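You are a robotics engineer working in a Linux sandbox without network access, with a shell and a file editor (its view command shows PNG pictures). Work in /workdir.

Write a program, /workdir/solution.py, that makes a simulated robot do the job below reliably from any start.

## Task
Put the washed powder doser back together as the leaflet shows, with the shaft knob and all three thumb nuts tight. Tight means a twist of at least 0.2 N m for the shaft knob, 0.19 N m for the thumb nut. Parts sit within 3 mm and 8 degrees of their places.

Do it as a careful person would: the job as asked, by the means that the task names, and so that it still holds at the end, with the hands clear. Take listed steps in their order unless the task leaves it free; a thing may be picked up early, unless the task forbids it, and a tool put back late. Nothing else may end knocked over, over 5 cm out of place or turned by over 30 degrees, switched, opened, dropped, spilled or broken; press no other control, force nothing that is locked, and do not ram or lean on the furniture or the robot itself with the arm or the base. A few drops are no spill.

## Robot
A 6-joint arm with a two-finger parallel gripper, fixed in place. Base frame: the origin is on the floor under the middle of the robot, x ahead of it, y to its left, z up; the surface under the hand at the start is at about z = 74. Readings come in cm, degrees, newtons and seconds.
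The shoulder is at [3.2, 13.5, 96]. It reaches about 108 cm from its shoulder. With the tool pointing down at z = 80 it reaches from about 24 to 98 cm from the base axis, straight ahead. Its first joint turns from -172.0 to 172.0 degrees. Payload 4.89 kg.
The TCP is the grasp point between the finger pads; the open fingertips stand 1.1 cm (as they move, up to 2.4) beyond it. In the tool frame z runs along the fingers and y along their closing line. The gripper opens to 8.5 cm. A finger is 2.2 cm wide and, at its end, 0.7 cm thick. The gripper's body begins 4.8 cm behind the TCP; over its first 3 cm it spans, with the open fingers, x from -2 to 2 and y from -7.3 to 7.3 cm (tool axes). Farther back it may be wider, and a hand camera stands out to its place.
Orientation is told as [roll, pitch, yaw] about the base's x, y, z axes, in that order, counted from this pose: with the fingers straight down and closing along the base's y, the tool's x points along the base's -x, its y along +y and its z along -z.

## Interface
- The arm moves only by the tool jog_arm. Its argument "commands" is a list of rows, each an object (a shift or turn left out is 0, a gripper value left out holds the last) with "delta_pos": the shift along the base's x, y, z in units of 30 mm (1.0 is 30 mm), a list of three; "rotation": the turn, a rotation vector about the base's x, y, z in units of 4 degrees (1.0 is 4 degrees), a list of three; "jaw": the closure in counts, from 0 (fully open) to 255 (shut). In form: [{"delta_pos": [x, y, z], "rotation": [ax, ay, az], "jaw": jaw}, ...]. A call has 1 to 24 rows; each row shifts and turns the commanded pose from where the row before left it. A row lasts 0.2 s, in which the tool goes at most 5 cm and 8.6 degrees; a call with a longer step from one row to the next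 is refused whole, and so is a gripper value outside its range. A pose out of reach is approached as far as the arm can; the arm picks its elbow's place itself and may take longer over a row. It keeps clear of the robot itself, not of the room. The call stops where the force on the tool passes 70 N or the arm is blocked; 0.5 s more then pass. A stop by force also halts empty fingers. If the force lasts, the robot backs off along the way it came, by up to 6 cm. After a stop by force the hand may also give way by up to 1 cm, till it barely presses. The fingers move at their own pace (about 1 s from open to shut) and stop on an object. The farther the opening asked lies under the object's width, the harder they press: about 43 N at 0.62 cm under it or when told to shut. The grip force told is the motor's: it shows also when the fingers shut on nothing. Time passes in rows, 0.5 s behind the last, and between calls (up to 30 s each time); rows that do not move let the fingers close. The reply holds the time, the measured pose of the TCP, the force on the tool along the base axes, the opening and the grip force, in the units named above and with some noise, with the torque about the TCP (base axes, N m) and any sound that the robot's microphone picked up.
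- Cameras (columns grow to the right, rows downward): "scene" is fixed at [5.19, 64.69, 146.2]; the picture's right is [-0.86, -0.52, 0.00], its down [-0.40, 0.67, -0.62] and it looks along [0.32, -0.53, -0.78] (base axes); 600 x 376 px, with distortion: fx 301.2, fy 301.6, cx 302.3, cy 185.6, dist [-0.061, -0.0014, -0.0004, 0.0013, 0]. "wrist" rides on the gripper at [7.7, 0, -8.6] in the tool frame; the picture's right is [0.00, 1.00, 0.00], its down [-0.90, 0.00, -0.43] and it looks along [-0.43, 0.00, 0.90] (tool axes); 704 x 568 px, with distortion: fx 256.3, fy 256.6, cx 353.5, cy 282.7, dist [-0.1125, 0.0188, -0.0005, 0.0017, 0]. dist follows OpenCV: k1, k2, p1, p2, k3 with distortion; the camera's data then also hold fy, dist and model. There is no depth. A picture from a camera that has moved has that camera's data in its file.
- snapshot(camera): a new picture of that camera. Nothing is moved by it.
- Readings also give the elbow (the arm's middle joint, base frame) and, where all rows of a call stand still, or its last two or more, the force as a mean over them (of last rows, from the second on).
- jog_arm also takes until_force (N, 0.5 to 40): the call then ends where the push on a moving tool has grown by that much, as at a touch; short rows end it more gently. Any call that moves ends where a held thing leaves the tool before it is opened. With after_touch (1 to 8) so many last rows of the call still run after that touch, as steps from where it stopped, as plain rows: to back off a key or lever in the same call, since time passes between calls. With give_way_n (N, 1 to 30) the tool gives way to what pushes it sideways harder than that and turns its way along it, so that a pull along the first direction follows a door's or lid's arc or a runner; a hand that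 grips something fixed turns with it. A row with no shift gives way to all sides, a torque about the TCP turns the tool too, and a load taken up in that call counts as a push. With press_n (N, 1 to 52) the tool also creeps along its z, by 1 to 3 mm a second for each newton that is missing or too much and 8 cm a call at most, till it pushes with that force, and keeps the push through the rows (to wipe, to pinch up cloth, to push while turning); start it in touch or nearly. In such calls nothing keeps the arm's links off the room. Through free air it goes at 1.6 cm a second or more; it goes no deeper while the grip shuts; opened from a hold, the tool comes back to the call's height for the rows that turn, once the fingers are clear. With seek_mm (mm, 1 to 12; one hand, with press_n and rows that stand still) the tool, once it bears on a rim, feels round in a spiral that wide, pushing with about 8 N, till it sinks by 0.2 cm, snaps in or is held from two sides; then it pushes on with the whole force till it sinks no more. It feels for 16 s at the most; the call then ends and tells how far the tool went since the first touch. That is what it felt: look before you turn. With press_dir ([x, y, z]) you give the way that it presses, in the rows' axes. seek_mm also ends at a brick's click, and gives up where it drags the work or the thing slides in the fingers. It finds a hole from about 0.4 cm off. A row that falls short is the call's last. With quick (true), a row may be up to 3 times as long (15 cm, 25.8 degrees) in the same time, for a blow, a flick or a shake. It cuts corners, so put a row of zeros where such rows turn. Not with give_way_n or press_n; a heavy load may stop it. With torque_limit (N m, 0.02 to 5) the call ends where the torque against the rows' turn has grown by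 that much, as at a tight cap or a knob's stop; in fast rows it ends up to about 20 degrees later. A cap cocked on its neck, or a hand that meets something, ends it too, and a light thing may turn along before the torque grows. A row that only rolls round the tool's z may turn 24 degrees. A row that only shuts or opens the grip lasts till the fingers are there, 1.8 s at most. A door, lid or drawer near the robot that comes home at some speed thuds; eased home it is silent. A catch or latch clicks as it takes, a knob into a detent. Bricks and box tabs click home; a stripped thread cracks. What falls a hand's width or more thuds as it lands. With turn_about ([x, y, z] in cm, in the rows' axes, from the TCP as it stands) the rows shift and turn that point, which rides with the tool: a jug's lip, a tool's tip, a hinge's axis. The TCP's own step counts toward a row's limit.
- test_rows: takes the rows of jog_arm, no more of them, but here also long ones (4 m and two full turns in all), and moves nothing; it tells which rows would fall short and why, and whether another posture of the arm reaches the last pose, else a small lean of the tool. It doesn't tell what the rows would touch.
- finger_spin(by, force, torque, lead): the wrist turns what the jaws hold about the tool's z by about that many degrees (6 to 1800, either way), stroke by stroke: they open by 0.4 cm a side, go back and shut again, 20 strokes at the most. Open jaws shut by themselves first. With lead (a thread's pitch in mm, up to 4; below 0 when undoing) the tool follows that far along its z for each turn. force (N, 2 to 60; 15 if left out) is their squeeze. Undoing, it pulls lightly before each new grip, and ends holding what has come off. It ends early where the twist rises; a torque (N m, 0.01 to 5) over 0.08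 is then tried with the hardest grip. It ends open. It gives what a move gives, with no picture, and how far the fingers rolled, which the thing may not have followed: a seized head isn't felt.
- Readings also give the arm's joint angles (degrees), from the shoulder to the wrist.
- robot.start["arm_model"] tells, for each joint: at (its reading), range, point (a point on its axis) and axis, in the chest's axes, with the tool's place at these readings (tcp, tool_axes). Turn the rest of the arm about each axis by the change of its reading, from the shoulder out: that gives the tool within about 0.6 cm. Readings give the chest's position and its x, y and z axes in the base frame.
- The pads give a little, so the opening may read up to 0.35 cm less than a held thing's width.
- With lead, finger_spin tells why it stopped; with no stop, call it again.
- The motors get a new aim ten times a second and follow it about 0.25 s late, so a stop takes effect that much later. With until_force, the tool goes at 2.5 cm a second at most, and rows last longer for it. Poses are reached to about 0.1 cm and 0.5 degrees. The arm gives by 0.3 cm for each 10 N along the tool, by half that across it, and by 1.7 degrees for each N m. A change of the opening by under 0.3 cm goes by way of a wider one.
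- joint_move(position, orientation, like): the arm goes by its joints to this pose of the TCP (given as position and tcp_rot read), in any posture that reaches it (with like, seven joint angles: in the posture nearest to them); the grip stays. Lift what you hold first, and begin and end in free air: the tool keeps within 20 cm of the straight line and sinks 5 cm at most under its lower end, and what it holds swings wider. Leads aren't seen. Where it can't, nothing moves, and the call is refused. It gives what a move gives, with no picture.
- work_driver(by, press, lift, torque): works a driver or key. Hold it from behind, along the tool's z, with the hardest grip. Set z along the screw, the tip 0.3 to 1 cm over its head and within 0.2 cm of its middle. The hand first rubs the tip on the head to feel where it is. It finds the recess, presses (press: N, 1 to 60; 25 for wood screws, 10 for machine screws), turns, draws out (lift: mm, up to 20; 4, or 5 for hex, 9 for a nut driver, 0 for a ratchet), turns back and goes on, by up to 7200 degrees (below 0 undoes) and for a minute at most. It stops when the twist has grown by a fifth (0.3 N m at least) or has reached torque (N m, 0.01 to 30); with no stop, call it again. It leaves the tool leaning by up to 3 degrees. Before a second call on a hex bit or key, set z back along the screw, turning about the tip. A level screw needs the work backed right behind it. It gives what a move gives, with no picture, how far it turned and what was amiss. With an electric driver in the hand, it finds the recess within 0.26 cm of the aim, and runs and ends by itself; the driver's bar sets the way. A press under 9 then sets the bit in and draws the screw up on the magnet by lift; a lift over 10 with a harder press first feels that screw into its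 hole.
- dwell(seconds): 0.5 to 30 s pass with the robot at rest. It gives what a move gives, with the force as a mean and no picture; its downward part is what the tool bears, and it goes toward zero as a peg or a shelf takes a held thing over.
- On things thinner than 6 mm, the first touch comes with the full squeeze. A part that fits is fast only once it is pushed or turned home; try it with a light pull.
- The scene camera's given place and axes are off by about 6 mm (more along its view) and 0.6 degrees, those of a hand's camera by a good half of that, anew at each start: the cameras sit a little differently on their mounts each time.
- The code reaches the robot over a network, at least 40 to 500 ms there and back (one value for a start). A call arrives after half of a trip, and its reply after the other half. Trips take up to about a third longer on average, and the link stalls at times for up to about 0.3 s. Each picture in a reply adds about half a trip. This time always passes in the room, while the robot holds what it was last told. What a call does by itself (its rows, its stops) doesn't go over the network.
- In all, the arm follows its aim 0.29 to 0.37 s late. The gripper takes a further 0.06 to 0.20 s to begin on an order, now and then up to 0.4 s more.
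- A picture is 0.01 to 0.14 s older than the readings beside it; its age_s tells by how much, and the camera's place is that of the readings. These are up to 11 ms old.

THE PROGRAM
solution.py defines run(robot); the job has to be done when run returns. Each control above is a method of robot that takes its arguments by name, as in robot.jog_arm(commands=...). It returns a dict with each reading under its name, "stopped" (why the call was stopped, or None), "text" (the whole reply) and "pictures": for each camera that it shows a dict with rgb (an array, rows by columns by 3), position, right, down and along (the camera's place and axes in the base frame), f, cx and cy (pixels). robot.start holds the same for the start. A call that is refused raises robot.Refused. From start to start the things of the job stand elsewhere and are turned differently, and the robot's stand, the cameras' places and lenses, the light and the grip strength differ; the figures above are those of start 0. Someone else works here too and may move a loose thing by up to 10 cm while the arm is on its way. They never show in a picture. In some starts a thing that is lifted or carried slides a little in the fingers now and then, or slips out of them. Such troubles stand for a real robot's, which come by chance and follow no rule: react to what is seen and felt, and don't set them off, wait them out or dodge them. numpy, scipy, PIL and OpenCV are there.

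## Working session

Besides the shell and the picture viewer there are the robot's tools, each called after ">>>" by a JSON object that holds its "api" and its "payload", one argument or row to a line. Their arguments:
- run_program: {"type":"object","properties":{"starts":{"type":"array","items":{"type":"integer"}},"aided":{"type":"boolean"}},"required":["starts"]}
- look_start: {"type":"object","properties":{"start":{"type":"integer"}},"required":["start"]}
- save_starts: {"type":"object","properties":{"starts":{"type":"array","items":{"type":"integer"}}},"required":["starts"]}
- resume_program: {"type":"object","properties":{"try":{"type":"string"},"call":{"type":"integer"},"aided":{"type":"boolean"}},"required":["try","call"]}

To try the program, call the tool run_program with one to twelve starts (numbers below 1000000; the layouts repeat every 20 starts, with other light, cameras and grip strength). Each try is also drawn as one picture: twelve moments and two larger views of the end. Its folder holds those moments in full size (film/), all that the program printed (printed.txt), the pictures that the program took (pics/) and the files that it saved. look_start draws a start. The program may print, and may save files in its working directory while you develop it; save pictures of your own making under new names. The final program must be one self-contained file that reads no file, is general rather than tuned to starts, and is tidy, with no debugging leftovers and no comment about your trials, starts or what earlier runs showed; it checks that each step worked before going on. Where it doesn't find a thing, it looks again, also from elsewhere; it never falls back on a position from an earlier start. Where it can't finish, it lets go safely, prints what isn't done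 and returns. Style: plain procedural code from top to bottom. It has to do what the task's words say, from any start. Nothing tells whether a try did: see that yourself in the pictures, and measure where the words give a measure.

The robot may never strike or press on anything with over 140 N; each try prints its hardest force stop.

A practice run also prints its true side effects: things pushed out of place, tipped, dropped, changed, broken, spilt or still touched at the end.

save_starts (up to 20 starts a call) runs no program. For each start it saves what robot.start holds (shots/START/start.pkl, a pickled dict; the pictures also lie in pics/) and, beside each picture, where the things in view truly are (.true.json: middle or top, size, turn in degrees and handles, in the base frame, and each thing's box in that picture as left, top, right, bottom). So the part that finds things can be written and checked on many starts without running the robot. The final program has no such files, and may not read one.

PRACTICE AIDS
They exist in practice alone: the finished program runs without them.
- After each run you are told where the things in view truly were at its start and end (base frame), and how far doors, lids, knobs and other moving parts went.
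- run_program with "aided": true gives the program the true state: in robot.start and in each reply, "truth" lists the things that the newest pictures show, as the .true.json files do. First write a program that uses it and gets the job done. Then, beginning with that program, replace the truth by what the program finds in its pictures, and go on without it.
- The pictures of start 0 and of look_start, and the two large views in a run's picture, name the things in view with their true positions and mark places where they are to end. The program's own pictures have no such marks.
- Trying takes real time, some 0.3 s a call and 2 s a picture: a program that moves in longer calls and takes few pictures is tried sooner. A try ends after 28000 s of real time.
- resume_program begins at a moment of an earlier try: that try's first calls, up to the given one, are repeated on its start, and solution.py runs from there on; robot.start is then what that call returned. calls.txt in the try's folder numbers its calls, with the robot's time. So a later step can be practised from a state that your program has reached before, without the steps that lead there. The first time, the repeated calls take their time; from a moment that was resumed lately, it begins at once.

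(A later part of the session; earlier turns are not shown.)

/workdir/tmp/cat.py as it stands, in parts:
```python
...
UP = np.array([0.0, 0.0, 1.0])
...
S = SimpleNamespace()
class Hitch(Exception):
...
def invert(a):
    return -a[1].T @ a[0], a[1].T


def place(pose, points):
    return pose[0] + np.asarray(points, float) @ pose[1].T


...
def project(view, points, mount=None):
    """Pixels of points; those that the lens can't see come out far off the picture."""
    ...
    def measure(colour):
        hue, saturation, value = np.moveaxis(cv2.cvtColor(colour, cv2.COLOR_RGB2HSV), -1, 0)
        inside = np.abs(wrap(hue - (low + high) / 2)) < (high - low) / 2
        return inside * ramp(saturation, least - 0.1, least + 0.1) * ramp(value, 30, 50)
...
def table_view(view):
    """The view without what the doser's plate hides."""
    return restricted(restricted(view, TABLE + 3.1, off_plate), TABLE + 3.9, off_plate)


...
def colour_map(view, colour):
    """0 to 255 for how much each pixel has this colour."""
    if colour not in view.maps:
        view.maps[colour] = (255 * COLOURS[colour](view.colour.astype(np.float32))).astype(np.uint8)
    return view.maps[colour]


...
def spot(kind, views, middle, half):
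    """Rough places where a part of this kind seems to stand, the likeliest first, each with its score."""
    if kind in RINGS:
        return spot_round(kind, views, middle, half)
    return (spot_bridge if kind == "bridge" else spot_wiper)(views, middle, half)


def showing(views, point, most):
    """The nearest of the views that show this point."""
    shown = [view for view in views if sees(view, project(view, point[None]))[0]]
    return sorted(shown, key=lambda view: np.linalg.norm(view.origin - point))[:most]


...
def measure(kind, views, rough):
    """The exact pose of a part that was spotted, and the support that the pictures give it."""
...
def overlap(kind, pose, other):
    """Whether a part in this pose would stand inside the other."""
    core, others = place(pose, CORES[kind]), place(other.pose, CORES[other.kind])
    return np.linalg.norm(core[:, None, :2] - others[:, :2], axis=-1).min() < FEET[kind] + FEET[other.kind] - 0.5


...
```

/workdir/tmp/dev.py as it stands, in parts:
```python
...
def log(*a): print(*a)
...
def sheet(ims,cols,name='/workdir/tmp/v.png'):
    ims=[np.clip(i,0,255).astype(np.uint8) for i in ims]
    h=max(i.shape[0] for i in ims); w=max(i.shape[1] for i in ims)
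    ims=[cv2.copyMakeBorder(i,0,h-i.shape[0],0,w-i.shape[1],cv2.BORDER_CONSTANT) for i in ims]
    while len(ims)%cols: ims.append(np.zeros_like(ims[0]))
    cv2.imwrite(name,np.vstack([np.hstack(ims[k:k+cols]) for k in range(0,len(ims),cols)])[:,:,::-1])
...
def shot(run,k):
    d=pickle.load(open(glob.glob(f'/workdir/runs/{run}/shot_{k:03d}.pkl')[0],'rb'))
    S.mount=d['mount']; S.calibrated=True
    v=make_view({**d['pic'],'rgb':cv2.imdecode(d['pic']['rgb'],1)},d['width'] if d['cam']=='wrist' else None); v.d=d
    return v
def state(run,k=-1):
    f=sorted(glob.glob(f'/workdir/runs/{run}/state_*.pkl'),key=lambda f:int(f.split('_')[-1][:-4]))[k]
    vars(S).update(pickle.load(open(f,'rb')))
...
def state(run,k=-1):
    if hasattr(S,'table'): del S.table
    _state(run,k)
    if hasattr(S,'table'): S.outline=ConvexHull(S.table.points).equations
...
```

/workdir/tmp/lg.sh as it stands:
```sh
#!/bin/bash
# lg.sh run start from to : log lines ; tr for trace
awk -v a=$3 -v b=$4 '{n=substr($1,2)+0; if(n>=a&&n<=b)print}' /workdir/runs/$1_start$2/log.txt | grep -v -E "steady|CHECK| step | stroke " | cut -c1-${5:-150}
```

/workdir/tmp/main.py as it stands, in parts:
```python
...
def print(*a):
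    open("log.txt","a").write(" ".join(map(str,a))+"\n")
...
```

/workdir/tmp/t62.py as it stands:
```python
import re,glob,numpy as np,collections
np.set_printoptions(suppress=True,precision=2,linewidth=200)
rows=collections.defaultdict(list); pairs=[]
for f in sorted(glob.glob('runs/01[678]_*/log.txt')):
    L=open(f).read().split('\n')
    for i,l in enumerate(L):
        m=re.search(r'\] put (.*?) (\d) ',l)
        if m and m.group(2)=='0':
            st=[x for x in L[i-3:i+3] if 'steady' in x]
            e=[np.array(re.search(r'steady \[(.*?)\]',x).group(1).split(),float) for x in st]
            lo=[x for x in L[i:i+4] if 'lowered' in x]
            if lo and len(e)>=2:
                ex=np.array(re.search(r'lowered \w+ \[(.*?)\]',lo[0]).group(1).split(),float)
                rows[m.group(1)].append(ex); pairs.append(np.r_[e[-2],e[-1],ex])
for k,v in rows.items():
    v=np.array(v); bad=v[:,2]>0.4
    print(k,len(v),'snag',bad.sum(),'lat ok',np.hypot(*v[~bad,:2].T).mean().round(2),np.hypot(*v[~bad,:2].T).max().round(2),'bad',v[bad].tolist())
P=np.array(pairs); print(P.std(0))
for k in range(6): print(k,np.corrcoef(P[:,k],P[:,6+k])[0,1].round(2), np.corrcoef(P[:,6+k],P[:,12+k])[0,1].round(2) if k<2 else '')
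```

>>> {"api": "run_program", "payload": {
  "starts": [58,21,25,30,36,24]
}}

```text
start 58: the program ran to its end; ended at 1141 s after 522 calls; force stops 0; side effects: none; picture: runs/020_start58/film.png
truly, at the start (base frame, cm): white dosing disc middle [62.0, -32.8, 75.3], turned -129.0 degrees; blue dosing disc middle [28.7, -70.0, 75.1], turned -136.0 degrees; dosing sleeve middle [37.4, -51.5, 76.3], turned 77.0 degrees; dosing sleeve middle [74.6, -42.9, 76.3], turned 137.0 degrees; dosing sleeve middle [70.5, -52.3, 76.3], turned 167.0 degrees; dosing sleeve middle [83.2, -49.2, 76.3], turned -142.0 degrees; dosing sleeve middle [80.0, -34.6, 76.3], turned 109.0 degrees; dosing sleeve middle [63.1, -50.3, 76.3], turned -20.0 degrees; spacer ring middle [72.0, -59.0, 74.6], turned 139.0 degrees; powder wiper middle [48.5, -79.6, 75.6], turned 12.0 degrees; hopper bridge middle [47.7, -57.0, 74.5], turned 27.0 degrees; steel hopper middle [46.0, -92.2, 80.2], turned -140.0 degrees; lump screen middle [17.8, -94.6, 75.5], turned -55.0 degrees; hopper lid middle [11.6, -83.1, 75.5], turned -158.0 degrees; shaft knob middle [67.7, -20.5, 75.1], turned 89.0 degrees; thumb nut middle [77.7, -26.2, 74.8], turned -103.0 degrees
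truly, at the end (base frame, cm): white dosing disc middle [59.4, -66.5, 79.9], turned -133.0 degrees; blue dosing disc middle [59.4, -66.5, 83.5], turned -133.0 degrees; dosing sleeve middle [60.5, -61.8, 80.9], turned 78.0 degrees; dosing sleeve middle [55.8, -63.2, 80.9], turned 153.0 degrees; dosing sleeve middle [64.0, -65.1, 80.9], turned 76.0 degrees; dosing sleeve middle [54.8, -67.9, 80.9], turned 145.0 degrees; powder wiper middle [61.5, -58.7, 84.5], turned -136.0 degrees; hopper bridge middle [62.7, -69.9, 85.7], turned -135.0 degrees; hopper lid middle [62.9, -69.9, 95.5], turned 112.0 degrees; shaft knob middle [59.4, -66.5, 85.7], turned 168.0 degrees; thumb nut middle [69.9, -62.8, 87.0], turned -5.0 degrees; thumb nut middle [63.6, -56.6, 86.5], turned -138.0 degrees; thumb nut middle [55.7, -76.9, 87.0], turned 66.0 degrees; wiper rest middle [45.8, -78.3, 74.8], turned -126.0 degrees
The doser is assembled.

start 21: the program ran to its end; ended at 1214 s after 634 calls; force stops 0; side effects: none; picture: runs/020_start21/film.png
truly, at the start (base frame, cm): white dosing disc middle [61.9, -1.3, 75.3], turned -132.0 degrees; blue dosing disc middle [28.7, -36.7, 75.1], turned -128.0 degrees; dosing sleeve middle [68.0, -41.5, 76.3], turned -143.0 degrees; dosing sleeve middle [44.1, -23.0, 76.3], turned 143.0 degrees; dosing sleeve middle [49.6, -18.5, 76.3], turned 28.0 degrees; dosing sleeve middle [74.9, -10.2, 76.3], turned -116.0 degrees; dosing sleeve middle [68.1, -16.5, 76.3], turned 159.0 degrees; dosing sleeve middle [67.7, 13.8, 76.3], turned -173.0 degrees; spacer ring middle [74.0, -19.5, 74.6], turned -82.0 degrees; powder wiper middle [59.8, -50.0, 75.1], turned -178.0 degrees; hopper bridge middle [41.6, -13.6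, 74.5], turned 44.0 degrees; steel hopper middle [33.6, -54.5, 80.2], turned -135.0 degrees; lump screen middle [25.1, -67.8, 75.5], turned 149.0 degrees; hopper lid middle [10.6, -49.0, 75.5], turned -159.0 degrees; shaft knob middle [87.6, -10.4, 75.1], turned 140.0 degrees; thumb nut middle [78.3, 10.6, 74.8], turned -157.0 degrees
truly, at the end (base frame, cm): white dosing disc middle [59.4, -31.1, 79.9], turned -134.0 degrees; blue dosing disc middle [59.4, -31.1, 83.5], turned -74.0 degrees; dosing sleeve middle [56.0, -27.8, 80.9], turned 166.0 degrees; dosing sleeve middle [64.0, -29.8, 80.9], turned 104.0 degrees; dosing sleeve middle [54.8, -32.4, 80.9], turned 140.0 degrees; dosing sleeve middle [60.5, -26.4, 80.9], turned 88.0 degrees; dosing sleeve middle [58.3, -35.8, 80.9], turned 98.0 degrees; powder wiper middle [61.5, -23.4, 84.5], turned -135.0 degrees; hopper bridge middle [62.7, -34.5, 85.7], turned -135.0 degrees; steel hopper middle [62.8, -34.5, 89.0], turned -107.0 degrees; hopper lid middle [62.8, -34.5, 95.5], turned -100.0 degrees; shaft knob middle [59.4, -31.1, 85.7], turned -108.0 degrees; thumb nut middle [55.7, -41.6, 87.0], turned -76.0 degrees; thumb nut middle [69.9, -27.5, 87.0], turned 146.0 degrees; thumb nut middle [63.6, -21.2, 86.5], turned -136.0 degrees; leaflet middle [92.5, -31.6, 87.3], turned -136.0 degrees
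sleeve: the move ended early (stopped in row 8: the held thing left the tool; the commanded pose is now the measured one)
The doser is assembled.

start 25: the program ran to its end; ended at 1216 s after 572 calls; force stops 0; side effects: none; picture: runs/020_start25/film.png
truly, at the start (base frame, cm): white dosing disc middle [71.9, 4.9, 75.3], turned -122.0 degrees; blue dosing disc middle [35.2, -26.5, 75.1], turned -136.0 degrees; dosing sleeve middle [87.3, -13.8, 76.3], turned -12.0 degrees; dosing sleeve middle [56.8, -0.8, 76.3], turned 166.0 degrees; dosing sleeve middle [93.1, -9.4, 76.3], turned 145.0 degrees; dosing sleeve middle [42.4, -10.5, 76.3], turned -41.0 degrees; dosing sleeve middle [80.7, -10.0, 76.3], turned -148.0 degrees; dosing sleeve middle [82.0, -19.1, 76.3], turned 162.0 degrees; spacer ring middle [91.7, 28.7, 74.6], turned -10.0 degrees; powder wiper middle [55.0, -56.8, 75.1], turned 109.0 degrees; hopper bridge middle [57.3, -12.2, 74.5], turned -139.0 degrees; steel hopper middle [60.0, -39.2, 79.6], turned 61.0 degrees; lump screen middle [31.8, -44.9, 75.5], turned -150.0 degrees; hopper lid middle [19.8, -35.4, 75.5], turned -95.0 degrees; shaft knob middle [89.8, 20.6, 75.1], turned -11.0 degrees; thumb nut middle [50.1, -10.7, 74.8], turned 159.0 degrees
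truly, at the end (base frame, cm): white dosing disc middle [66.5, -24.1, 79.9], turned -134.0 degrees; blue dosing disc middle [66.4, -24.1, 83.5], turned -75.0 degrees; dosing sleeve middle [67.7, -19.4, 80.9], turned -58.0 degrees; dosing sleeve middle [63.0, -20.8, 80.9], turned 151.0 degrees; dosing sleeve middle [65.3, -28.8, 80.9], turned 85.0 degrees; dosing sleeve middle [61.8, -25.4, 80.9], turned 18.0 degrees; dosing sleeve middle [71.0, -22.9, 80.9], turned -90.0 degrees; powder wiper middle [68.5, -16.3, 84.5], turned -136.0 degrees; hopper bridge middle [69.8, -27.4, 85.7], turned 45.0 degrees; steel hopper middle [69.8, -27.4, 89.0], turned 64.0 degrees; hopper lid middle [69.8, -27.5, 95.5], turned -35.0 degrees; shaft knob middle [66.5, -24.1, 85.7], turned 4.0 degrees; thumb nut middle [70.7, -14.2, 86.5], turned -79.0 degrees; thumb nut middle [62.8, -34.5, 87.0], turned 56.0 degrees; thumb nut middle [76.9, -20.4, 87.0], turned -30.0 degrees; leaflet middle [100.3, -23.6, 87.3], turned -132.0 degrees
The doser is assembled.

start 30: the program ran to its end; ended at 1245 s after 540 calls; force stops 0; side effects: none; picture: runs/020_start30/film.png
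truly, at the start (base frame, cm): white dosing disc middle [58.5, 7.6, 75.3], turned 50.0 degrees; blue dosing disc middle [27.4, -26.0, 75.1], turned 142.0 degrees; dosing sleeve middle [72.5, 18.6, 76.3], turned -114.0 degrees; dosing sleeve middle [91.9, 2.0, 76.3], turned 105.0 degrees; dosing sleeve middle [87.6, 15.1, 76.3], turned -44.0 degrees; dosing sleeve middle [68.5, -33.8, 76.3], turned 170.0 degrees; dosing sleeve middle [74.0, 8.5, 76.3], turned 20.0 degrees; dosing sleeve middle [86.3, 6.5, 76.3], turned 77.0 degrees; spacer ring middle [82.3, -7.3, 74.6], turned 111.0 degrees; powder wiper middle [41.2, -8.8, 75.1], turned -127.0 degrees; hopper bridge middle [49.7, -16.0, 74.5], turned -123.0 degrees; steel hopper middle [54.1, -49.3, 79.6], turned -4.0 degrees; lump screen middle [23.5, -45.3, 75.5], turned -112.0 degrees; hopper lid middle [15.0, -35.8, 75.5], turned -135.0 degrees; shaft knob middle [78.9, 15.4, 75.1], turned 113.0 degrees; thumb nut middle [78.6, 23.4, 74.8], turned -23.0 degrees
truly, at the end (base frame, cm): white dosing disc middle [59.4, -24.1, 79.9], turned 45.0 degrees; blue dosing disc middle [59.4, -24.0, 83.5], turned 165.0 degrees; dosing sleeve middle [54.7, -25.3, 80.9], turned 124.0 degrees; dosing sleeve middle [56.0, -20.7, 80.9], turned 105.0 degrees; dosing sleeve middle [58.2, -28.7, 80.9], turned -164.0 degrees; dosing sleeve middle [64.0, -22.9, 80.9], turned 64.0 degrees; dosing sleeve middle [60.7, -19.4, 80.9], turned 1.0 degrees; powder wiper middle [61.5, -16.3, 84.5], turned -135.0 degrees; hopper bridge middle [62.8, -27.4, 85.7], turned 45.0 degrees; steel hopper middle [62.8, -27.4, 89.0], turned 12.0 degrees; hopper lid middle [62.8, -27.4, 95.5], turned -90.0 degrees; shaft knob middle [59.4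, -24.1, 85.7], turned -170.0 degrees; thumb nut middle [55.7, -34.5, 87.0], turned 41.0 degrees; thumb nut middle [69.9, -20.4, 87.0], turned -61.0 degrees; thumb nut middle [63.6, -14.2, 86.5], turned -137.0 degrees; wiper rest middle [40.3, -34.7, 74.8], turned -135.0 degrees
The doser is assembled.

start 36: the program ran to its end; ended at 1363 s after 675 calls; force stops 0; side effects: none; picture: runs/020_start36/film.png
truly, at the start (base frame, cm): white dosing disc middle [63.3, 3.1, 75.3], turned -21.0 degrees; blue dosing disc middle [34.4, -30.7, 75.1], turned -146.0 degrees; dosing sleeve middle [43.6, -6.7, 76.3], turned 46.0 degrees; dosing sleeve middle [84.0, 8.1, 76.3], turned 31.0 degrees; dosing sleeve middle [75.0, 20.5, 76.3], turned -172.0 degrees; dosing sleeve middle [71.7, -12.0, 76.3], turned 27.0 degrees; dosing sleeve middle [86.9, -7.1, 76.3], turned 156.0 degrees; dosing sleeve middle [80.4, 0.1, 76.3], turned -180.0 degrees; spacer ring middle [88.5, 4.1, 74.6], turned 46.0 degrees; powder wiper middle [39.0, -14.2, 75.1], turned 13.0 degrees; hopper bridge middle [49.5, -15.3, 74.5], turned -136.0 degrees; steel hopper middle [59.6, -50.3, 79.6], turned -94.0 degrees; lump screen middle [27.8, -62.5, 75.5], turned -8.0 degrees; hopper lid middle [15.8, -39.2, 75.5], turned -134.0 degrees; shaft knob middle [77.2, 10.1, 75.1], turned 12.0 degrees; thumb nut middle [77.9, -11.3, 74.8], turned 50.0 degrees
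truly, at the end (base frame, cm): white dosing disc middle [62.9, -27.6, 79.9], turned -76.0 degrees; blue dosing disc middle [62.9, -27.6, 83.5], turned -136.0 degrees; dosing sleeve middle [67.6, -26.5, 80.9], turned 106.0 degrees; dosing sleeve middle [58.3, -28.9, 80.9], turned -91.0 degrees; dosing sleeve middle [61.6, -32.2, 80.9], turned 128.0 degrees; dosing sleeve middle [64.3, -23.0, 80.9], turned 107.0 degrees; dosing sleeve middle [59.7, -24.2, 80.9], turned 179.0 degrees; powder wiper middle [65.0, -19.8, 84.5], turned -135.0 degrees; hopper bridge middle [66.3, -31.0, 85.7], turned 45.0 degrees; steel hopper middle [66.4, -31.0, 89.0], turned -79.0 degrees; hopper lid middle [66.4, -31.0, 95.5], turned -80.0 degrees; shaft knob middle [62.9, -27.6, 85.7], turned 132.0 degrees; thumb nut middle [67.2, -17.7, 86.5], turned 161.0 degrees; thumb nut middle [59.2, -38.1, 87.0], turned 83.0 degrees; thumb nut middle [73.4, -23.9, 87.0], turned -104.0 degrees; leaflet middle [96.5, -28.1, 87.3], turned -138.0 degrees
lid: it wasn't found
The doser is assembled.

start 24: the program ran to its end; ended at 1618 s after 692 calls; force stops 0; side effects: none; picture: runs/020_start24/film.png
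truly, at the start (base frame, cm): white dosing disc middle [35.7, 39.1, 75.3], turned -68.0 degrees; blue dosing disc middle [35.4, -3.8, 75.1], turned 8.0 degrees; dosing sleeve middle [65.3, 53.1, 76.3], turned -155.0 degrees; dosing sleeve middle [65.0, 36.8, 76.3], turned -173.0 degrees; dosing sleeve middle [44.9, 54.3, 76.3], turned 68.0 degrees; dosing sleeve middle [64.7, 23.1, 76.3], turned 32.0 degrees; dosing sleeve middle [63.0, 46.8, 76.3], turned -168.0 degrees; dosing sleeve middle [54.1, 62.5, 76.3], turned -157.0 degrees; spacer ring middle [50.6, 42.3, 74.6], turned -14.0 degrees; powder wiper middle [31.5, -19.5, 75.1], turned -75.0 degrees; hopper bridge middle [36.1, 14.6, 74.5], turned 0.0 degrees; steel hopper middle [78.1, 1.0, 79.6], turned -81.0 degrees; lump screen middle [61.6, -35.8, 75.5], turned 0.0 degrees; hopper lid middle [33.6, -33.0, 75.5], turned -42.0 degrees; shaft knob middle [47.6, 60.0, 75.1], turned 170.0 degrees; thumb nut middle [34.2, 24.6, 74.8], turned -159.0 degrees
truly, at the end (base frame, cm): white dosing disc middle [54.0, 15.0, 79.9], turned -87.0 degrees; blue dosing disc middle [54.0, 15.0, 83.5], turned 33.0 degrees; dosing sleeve middle [49.2, 14.8, 80.9], turned -153.0 degrees; dosing sleeve middle [56.2, 19.3, 80.9], turned -118.0 degrees; dosing sleeve middle [51.8, 10.8, 80.9], turned -97.0 degrees; dosing sleeve middle [51.4, 19.1, 80.9], turned 135.0 degrees; dosing sleeve middle [56.7, 11.0, 80.9], turned 138.0 degrees; powder wiper middle [50.1, 22.0, 84.5], turned -88.0 degrees; hopper bridge middle [58.8, 15.0, 85.7], turned 90.0 degrees; steel hopper middle [58.8, 15.0, 89.0], turned -65.0 degrees; hopper lid middle [58.9, 15.0, 95.5], turned 33.0 degrees; shaft knob middle [54.0, 15.0, 85.7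], turned -65.0 degrees; thumb nut middle [58.8, 5.0, 87.0], turned -58.0 degrees; thumb nut middle [50.0, 25.0, 86.5], turned 31.0 degrees; thumb nut middle [58.8, 25.0, 87.0], turned 105.0 degrees; leaflet middle [80.3, 34.0, 87.3], turned -92.0 degrees
white disc: it isn't where it was
sleeve: it doesn't sit where it belongs
sleeve: it slipped out of the fingers
sleeve: it slipped out of the fingers
wiper: it slipped out of the fingers
The doser is assembled.
```

```bash
cd /workdir; grep -n HITCH runs/020_start24/log.txt | cut -c1-120; a=$(grep "doesn't sit" runs/020_start24/log.txt | head -1 | sed 's/^\[\([0-9]*\) .*/\1/'); tmp/lg.sh 020 24 $((a-24)) $((a+130)) 160; grep -E "pecked|put hopper" runs/020_*/log.txt | cut -c1-150
```

```text
26:[34 t96 p16] HITCH white disc it isn't where it was [35.8 39.2 81.5] 4.05
124:[130 t318 p47] HITCH sleeve it doesn't sit where it belongs [56.3 19.  89. ] 3.75
214:[226 t517 p77] HITCH sleeve it slipped out of the fingers [44.9 54.3 83. ] 0.0
255:[270 t625 p91] HITCH sleeve it slipped out of the fingers [54.3 62.5 83.2] 0.01
352:[383 t899 p116] HITCH wiper it slipped out of the fingers [ 31.5 -18.   81.1] 0.01
[108 t272 p40] seated [0.05 0.03 0.04] [ 0.  0. -0.] 0.59
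[108 t272 p40] stack [ 0.03 -0.01  4.6 ] 0.15 0.8
[108 t272 p40] plan sleeve 1.21
[108 t272 p40] take sleeve [65.  36.8 74. ] tilt 0 grip [0.   0.   5.64] 3.2 lean 0
[111 t280 p41] remeasure sleeve [ 0.01 -0.02  0.  ] [0. 0. 0.] 1.0
[113 t282 p42] remeasure sleeve [ 0. -0.  0.] [ 0.  0. -0.] 0.86
[115 t286 p42] down [-0.    0.26 -0.11] [-1.1 -0.7  0.5]
[117 t289 p42] shut 3.18 36.0 [ 0.01  0.26 -0.12] [-0.3  0.5  0.5]
[118 t289 p43] remeasure sleeve [-0.02  0.24  0.  ] [0. 0. 0.] 0.62
[118 t289 p43] grip [ 0.07  0.02 -0.11] [ 0.1 -0.1 -0.1]
[121 t298 p44] in hand [-0.02  0.01  0.02  0.   -0.2  -0.06] 0.69 w 3.18
[121 t298 p44] put sleeve 0 0.5 [56.42 19.23 84.16]
[123 t302 p44] lowered True [-0.33  0.13 -0.03] [-0.5  0.2  0.6] [0.04, -0.01, -0.01]
[126 t306 p45] seated [-0.3   0.1   0.01] [ 0.  0. -0.] 0.64
[130 t318 p47] seated [-0.29  0.11 -0.  ] [0. 0. 0.] 0.69
[130 t318 p47] HITCH sleeve it doesn't sit where it belongs [56.3 19.  89. ] 3.75
[132 t321 p48] seated [-0.32  0.05  0.13] [ 0.  0. -0.] 0.58
[136 t334 p50] seated [-0.29  0.11 -0.01] [ 0.  0. -0.] 0.7
[143 t351 p53] recognise sleeve [56.4 19.2 81.4] -> [56.1 19.4 80.8] tilt 1 0.56
[150 t372 p56] missed {}
[150 t372 p56] plan sleeve 1.18
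[150 t372 p56] take sleeve [56.  19.4 78.5] tilt 1 grip [0.   0.   5.64] 3.2 lean 1
[158 t394 p59] remeasure sleeve [-0.05 -0.1   0.09] [-0.9  0.6  0. ] 0.63
[160 t397 p60] remeasure sleeve [-0.02  0.    0.01] [0.  0.2 0. ] 0.64
[162 t401 p60] down [ 0.01  0.23 -0.11] [-0.5  0.7 -0.7]
[164 t404 p60] shut 3.12 35.6 [ 0.03  0.21 -0.1 ] [0.5 0.2 1.2]
[165 t404 p61] grip [ 0.17  0.15 -0.08] [-0.  -0.2  0.1]
[168 t408 p62] in hand [-0.02 -0.04 -0.03 -0.   -0.13 -0.05] 0.47 w 3.12
[168 t408 p62] put sleeve 0 0.5 [56.42 19.38 84.13]
[170 t412 p62] lowered True [0.02 0.01 0.99] [-0.1  0.3  0.1] [0.01, -0.01, 0.05]
[171 t415 p62] pushed True [0.02 0.03 0.99] [ 0.1 -0.6  0.4] [0.01, -0.08, 0.05]
[172 t420 p62] seek [-0.26 -0.02 -0.02] [-1.3 -0.1  1.7]
[173 t422 p62] pushed True [-0.17  0.01 -0.  ] [0.  0.4 0.2] [0.03, -0.03, -0.01]
[174 t422 p63] in hand [-0.39  0.05  0.24 -0.02 -2.66  0.04] 0.53 w 3.08
[174 t422 p63] home [-0.13  0.41 -0.24]
[177 t427 p64] seated [-0.13  0.06  0.04] [0. 0. 0.] 0.62
[177 t427 p64] stack [ 0.01 -0.    4.6 ] 2.37 0.7
[177 t427 p64] plan sleeve 1.23
[177 t427 p64] take sleeve [63.  46.8 74. ] tilt 0 grip [0.   0.   5.64] 3.2 lean 0
[180 t434 p65] remeasure sleeve [-0.    0.01  0.  ] [ 0.  0. -0.] 1.0
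[182 t436 p66] remeasure sleeve [ 0.   -0.02  0.  ] [ 0.  0. -0.] 0.88
[184 t440 p66] down [ 0.13 -0.02  0.04] [-0.1  0.3  0.3]
[186 t443 p66] shut 3.12 35.7 [ 0.13 -0.02  0.06] [-0.2  0.4  0.2]
[187 t443 p67] remeasure sleeve [ 0.03 -0.06  0.  ] [0. 0. 0.] 0.56
[187 t443 p67] grip [0.1  0.06 0.03] [ 0.1 -0.1 -0. ]
[191 t453 p68] in hand [-0.03  0.    0.02 -0.   -0.24  0.08] 0.73 w 3.12
[191 t453 p68] put sleeve 0 0.5 [51.53 19.   84.29]
[193 t458 p68] lowered True [ 0.01 -0.04 -0.02] [ 0.5  0.  -0.1] [0.02, -0.01, -0.04]
[196 t462 p69] seated [-0.05  0.03  0.02] [ 0.  0. -0.] 0.81
[196 t462 p69] stack [ 0.02 -0.01  4.6 ] 2.67 0.79
[196 t462 p69] plan sleeve 1.24
[196 t462 p69] take sleeve [65.3 53.1 74. ] tilt 0 grip [0.   0.   5.64] 3.2 lean 0
[199 t469 p70] remeasure sleeve [-0.   -0.02  0.  ] [ 0.  0. -0.] 1.0
[201 t472 p71] remeasure sleeve [0.04 0.02 0.  ] [0. 0. 0.] 0.89
[203 t476 p71] down [ 0.05 -0.04 -0.24] [-0.7 -0.3  0.7]
[205 t478 p71] shut 3.18 35.6 [ 0.04 -0.05 -0.23] [-0.5 -1.3  0.3]
[206 t478 p72] remeasure sleeve [ 0.02 -0.06  0.  ] [0. 0. 0.] 0.67
[206 t478 p72] grip [ 0.05  0.04 -0.22] [-0.2  0.2 -0.2]
[210 t490 p73] in hand [-0.01  0.02 -0.02  0.   -0.31 -0.07] 0.71 w 3.18
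[210 t490 p73] put sleeve 0 0.5 [49.29 14.81 84.01]
[212 t494 p73] lowered True [0.06 0.13 0.02] [-0.1  0.3  0.8] [0.03, -0.03, 0.01]
[215 t498 p74] seated [ 0.08  0.09 -0.07] [0. 0. 0.] 0.8
[215 t498 p74] stack [0.05 0.01 4.6 ] 1.85 0.71
[215 t498 p74] plan sleeve 1.21
[215 t498 p74] take sleeve [44.9 54.3 74. ] tilt 0 grip [0.   0.   5.64] 3.2 lean 0
[218 t505 p75] remeasure sleeve [ 0.01 -0.    0.  ] [ 0.  0. -0.] 1.0
[220 t507 p76] remeasure sleeve [ 0. -0.  0.] [ 0.  0. -0.] 0.91
[222 t511 p76] down [-0.01  0.09  0.12] [-0.6 -0.7 -0.4]
[224 t514 p76] shut 3.17 35.7 [-0.01  0.09  0.14] [ 0.2 -0.4 -0.1]
[225 t514 p77] remeasure sleeve [-0.03  0.08  0.  ] [0. 0. 0.] 0.63
[225 t514 p77] grip [0.05 0.04 0.13] [-0.2 -0.1 -0. ]
[226 t517 p77] HITCH sleeve it slipped out of the fingers [44.9 54.3 83. ] 0.0
[233 t533 p80] recognise sleeve [44.6 54.7 76.3] -> [44.6 54.6 76.3] tilt 1 0.87
[240 t559 p83] recognise sleeve [44.6 54.6 76.3] -> [44.6 54.6 76.2] tilt 1 0.83
[240 t559 p83] missed {}
[240 t559 p83] plan sleeve 1.19
[240 t559 p83] take sleeve [44.6 54.7 74. ] tilt 0 grip [0.   0.   5.64] 3.2 lean 0
[243 t569 p84] remeasure sleeve [-0.05 -0.08  0.  ] [0. 0. 0.] 0.98
[245 t571 p85] remeasure sleeve [0.01 0.01 0.  ] [0. 0. 0.] 0.89
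[247 t575 p85] down [-0.05 -0.14 -0.05] [-1.1  0.3 -0.4]
[249 t578 p85] shut 3.16 36.1 [-0.06 -0.13 -0.02] [ 0.1 -0.6 -0.3]
[250 t578 p86] remeasure sleeve [-0.09  0.01  0.  ] [0. 0. 0.] 0.62
[250 t578 p86] grip [-0.05 -0.12 -0.05] [-0.4 -0.1 -0.2]
[254 t590 p87] in hand [-0.03 -0.05  0.02 -0.    0.31 -0.21] 0.62 w 3.16
[254 t590 p87] put sleeve 0 0.5 [51.69 10.94 84.22]
[256 t594 p87] lowered True [ 0.11  0.01 -0.  ] [-0.1 -0.6  0.3] [-0.01, 0.01, 0.0]
[259 t598 p88] seated [0.08 0.07 0.1 ] [ 0.  0. -0.] 0.52
[259 t598 p88] stack [0.03 0.01 4.6 ] 2.39 0.6
[259 t598 p88] plan sleeve 1.02
[259 t598 p88] take sleeve [54.1 62.5 74. ] tilt 0 grip [0.11 0.11 5.82] 3.2 lean 12
runs/020_start21/log.txt:[589 t1127 p102] put hopper 0 0.5 [ 65.9  -31.38  94.57]
runs/020_start24/log.txt:[647 t1524 p151] put hopper 0 0.5 [58.89 10.64 94.6 ]
runs/020_start25/log.txt:[527 t1124 p92] put hopper 0 0.5 [ 66.7  -30.59  94.3 ]
runs/020_start30/log.txt:[495 t1148 p93] put hopper 0 0.5 [ 59.72 -30.53  94.45]
runs/020_start36/log.txt:[584 t1152 p94] put hopper 0 0.5 [ 63.32 -34.13  94.62]
runs/020_start58/log.txt:[477 t1056 p100] put hopper 0 0.5 [ 58.78 -71.67  94.73]
```

```bash
cd /workdir && sed -e "s#runs/01\[678\]_\*#runs/020_*#" tmp/t62.py > tmp/t62b.py && python3 tmp/t62b.py; for f in runs/020_*/log.txt runs/018_*/log.txt; do echo $f $(grep "stack" $f | sed 's/.*\] \(-\?[0-9.]*\) [0-9.]*$/\1/' | tr '\n' ' '); done; awk '{n=substr($1,2)+0; if(n>=108&&n<=126)print}' runs/020_start24/log.txt | grep steady | cut -c1-100
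```

```text
white disc 6 snag 1 lat ok 0.06 0.1 bad [[-0.0, 0.02, 1.03]]
ring 6 snag 0 lat ok 0.08 0.13 bad []
sleeve 37 snag 4 lat ok 0.09 0.35 bad [[-0.14, 0.06, 0.92], [0.02, 0.01, 0.99], [0.07, -0.06, 0.7], [-0.01, -0.02, 0.74]]
blue disc 6 snag 0 lat ok 0.04 0.09 bad []
wiper 6 snag 3 lat ok 0.06 0.1 bad [[0.09, 0.17, 0.95], [-0.03, 0.02, 0.53], [0.01, -0.01, 0.73]]
bridge 6 snag 2 lat ok 0.03 0.04 bad [[-0.03, -0.01, 1.63], [0.01, 0.01, 1.85]]
hopper 6 snag 0 lat ok 0.09 0.19 bad []
screen 6 snag 0 lat ok 0.09 0.13 bad []
lid 6 snag 0 lat ok 0.07 0.13 bad []
[0.1  0.11 0.09 0.13 0.15 0.24 0.06 0.06 0.05 0.18 0.16 0.18 0.07 0.06 0.35]
0 -0.25 0.37
1 -0.3 0.34
2 -0.37 
3 -0.53 
4 -0.51 
5 -0.22 
runs/020_start21/log.txt -0.22 -0.27 -0.09 1.26 2.11 1.9 0.71 1.16
runs/020_start24/log.txt 0.02 -0.01 0.15 2.37 2.67 1.85 2.39 2.82
runs/020_start25/log.txt -0.42 -0.39 -0.76 -0.82 -0.27 0.29 0.67 0.38
runs/020_start30/log.txt 0.11 -0.01 -0.17 -0.0 -0.01 -0.09 0.45 0.06
runs/020_start36/log.txt 0.06 0.05 0.06 0.0 -1.52 -1.11 -0.62 -0.9
runs/020_start58/log.txt -0.01 0.01 0.03 0.66 0.97 2.13 2.14 2.62
runs/018_start29/log.txt 0.27 0.31 0.15 0.26 0.2 -0.04 -0.24 -0.47
runs/018_start31/log.txt 0.12 0.08 -0.1 -0.34 -0.57 -0.82 -0.48 -0.64
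runs/018_start34/log.txt 0.04 0.07 -1.21 -2.18 -2.01 -2.32 -2.36 -2.23
runs/018_start35/log.txt 0.38 0.29 0.67 0.64 0.69 0.47 0.66 0.7
runs/018_start38/log.txt 0.09 0.14 0.08 -0.51 -0.81 -1.0 -1.13 -1.25
runs/018_start39/log.txt -0.01 0.01 -0.08 -0.45 -0.32 -0.01 -0.06 -0.2
[109 t278 p40] steady [-0.1   0.04  0.16  0.15 -0.17  0.  ] [5. 5. 4.]
[112 t282 p41] steady [-0.17  0.21  0.25  0.24 -0.14  0.  ] [6. 6. 5.]
[114 t285 p42] steady [-0.06  0.17  0.19  0.24 -0.14  0.01] [7. 7. 6.]
[120 t298 p43] steady [ 0.34 -0.07 -0.04  0.09  0.18 -0.2 ] [8. 8. 7.]
[122 t300 p44] steady [-0.16 -0.01  0.   -0.18 -0.06  0.35] [1. 1. 1.]
[125 t306 p44] steady [-0.3   0.12  0.02 -0.09 -0.03  0.23] [2. 2. 1.]
```

```bash
cd /workdir && cat > tmp/t65.py <<'EOF'
exec(open('/workdir/tmp/dev.py').read())
ims=[]
for run in sys.argv[1:]:
    state(run,0)
    views=[shot(run,k) for k in range(1,15)]
    tv=[table_view(v) for v in views]
    sp=spot('lid',tv,S.base[0],66)
    print(run,[(round(a,2),b[0].round(1)) for a,b in sp])
    for a,b in sp: print(measure('lid',tv,b)[1],[(p.kind,p.pose[0].round(1)) for p in S.loose if overlap('lid',b,p)])
    state(run,-1)
    L=[l for l in open(f'runs/{run}/log.txt') if 'take lid' in l][0]; p=np.array(L.split('[')[2].split(']')[0].split(),float)
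    print(p,place(invert(S.base),p))
    for v in showing(tv,p+UP,3):
        c=project(v,p[None]+UP)[0]; ims.append(cv2.resize(cv2.getRectSubPix(v.colour,(160,160),tuple(map(float,c))),None,fx=2,fy=2)); ims.append(cv2.resize(cv2.getRectSubPix(np.dstack([colour_map(v,'yellow')]*3),(160,160),tuple(map(float,c))),None,fx=2,fy=2))
sheet(ims,4)
EOF
python3 tmp/t65.py 018_start31 020_start36
```

```text
018_start31 []
[  9.7 -54.5  74. ] [-13.554 -46.661   0.   ]
020_start36 []
[ 15.8 -39.2  74. ] [-25.149 -41.546   0.   ]
```

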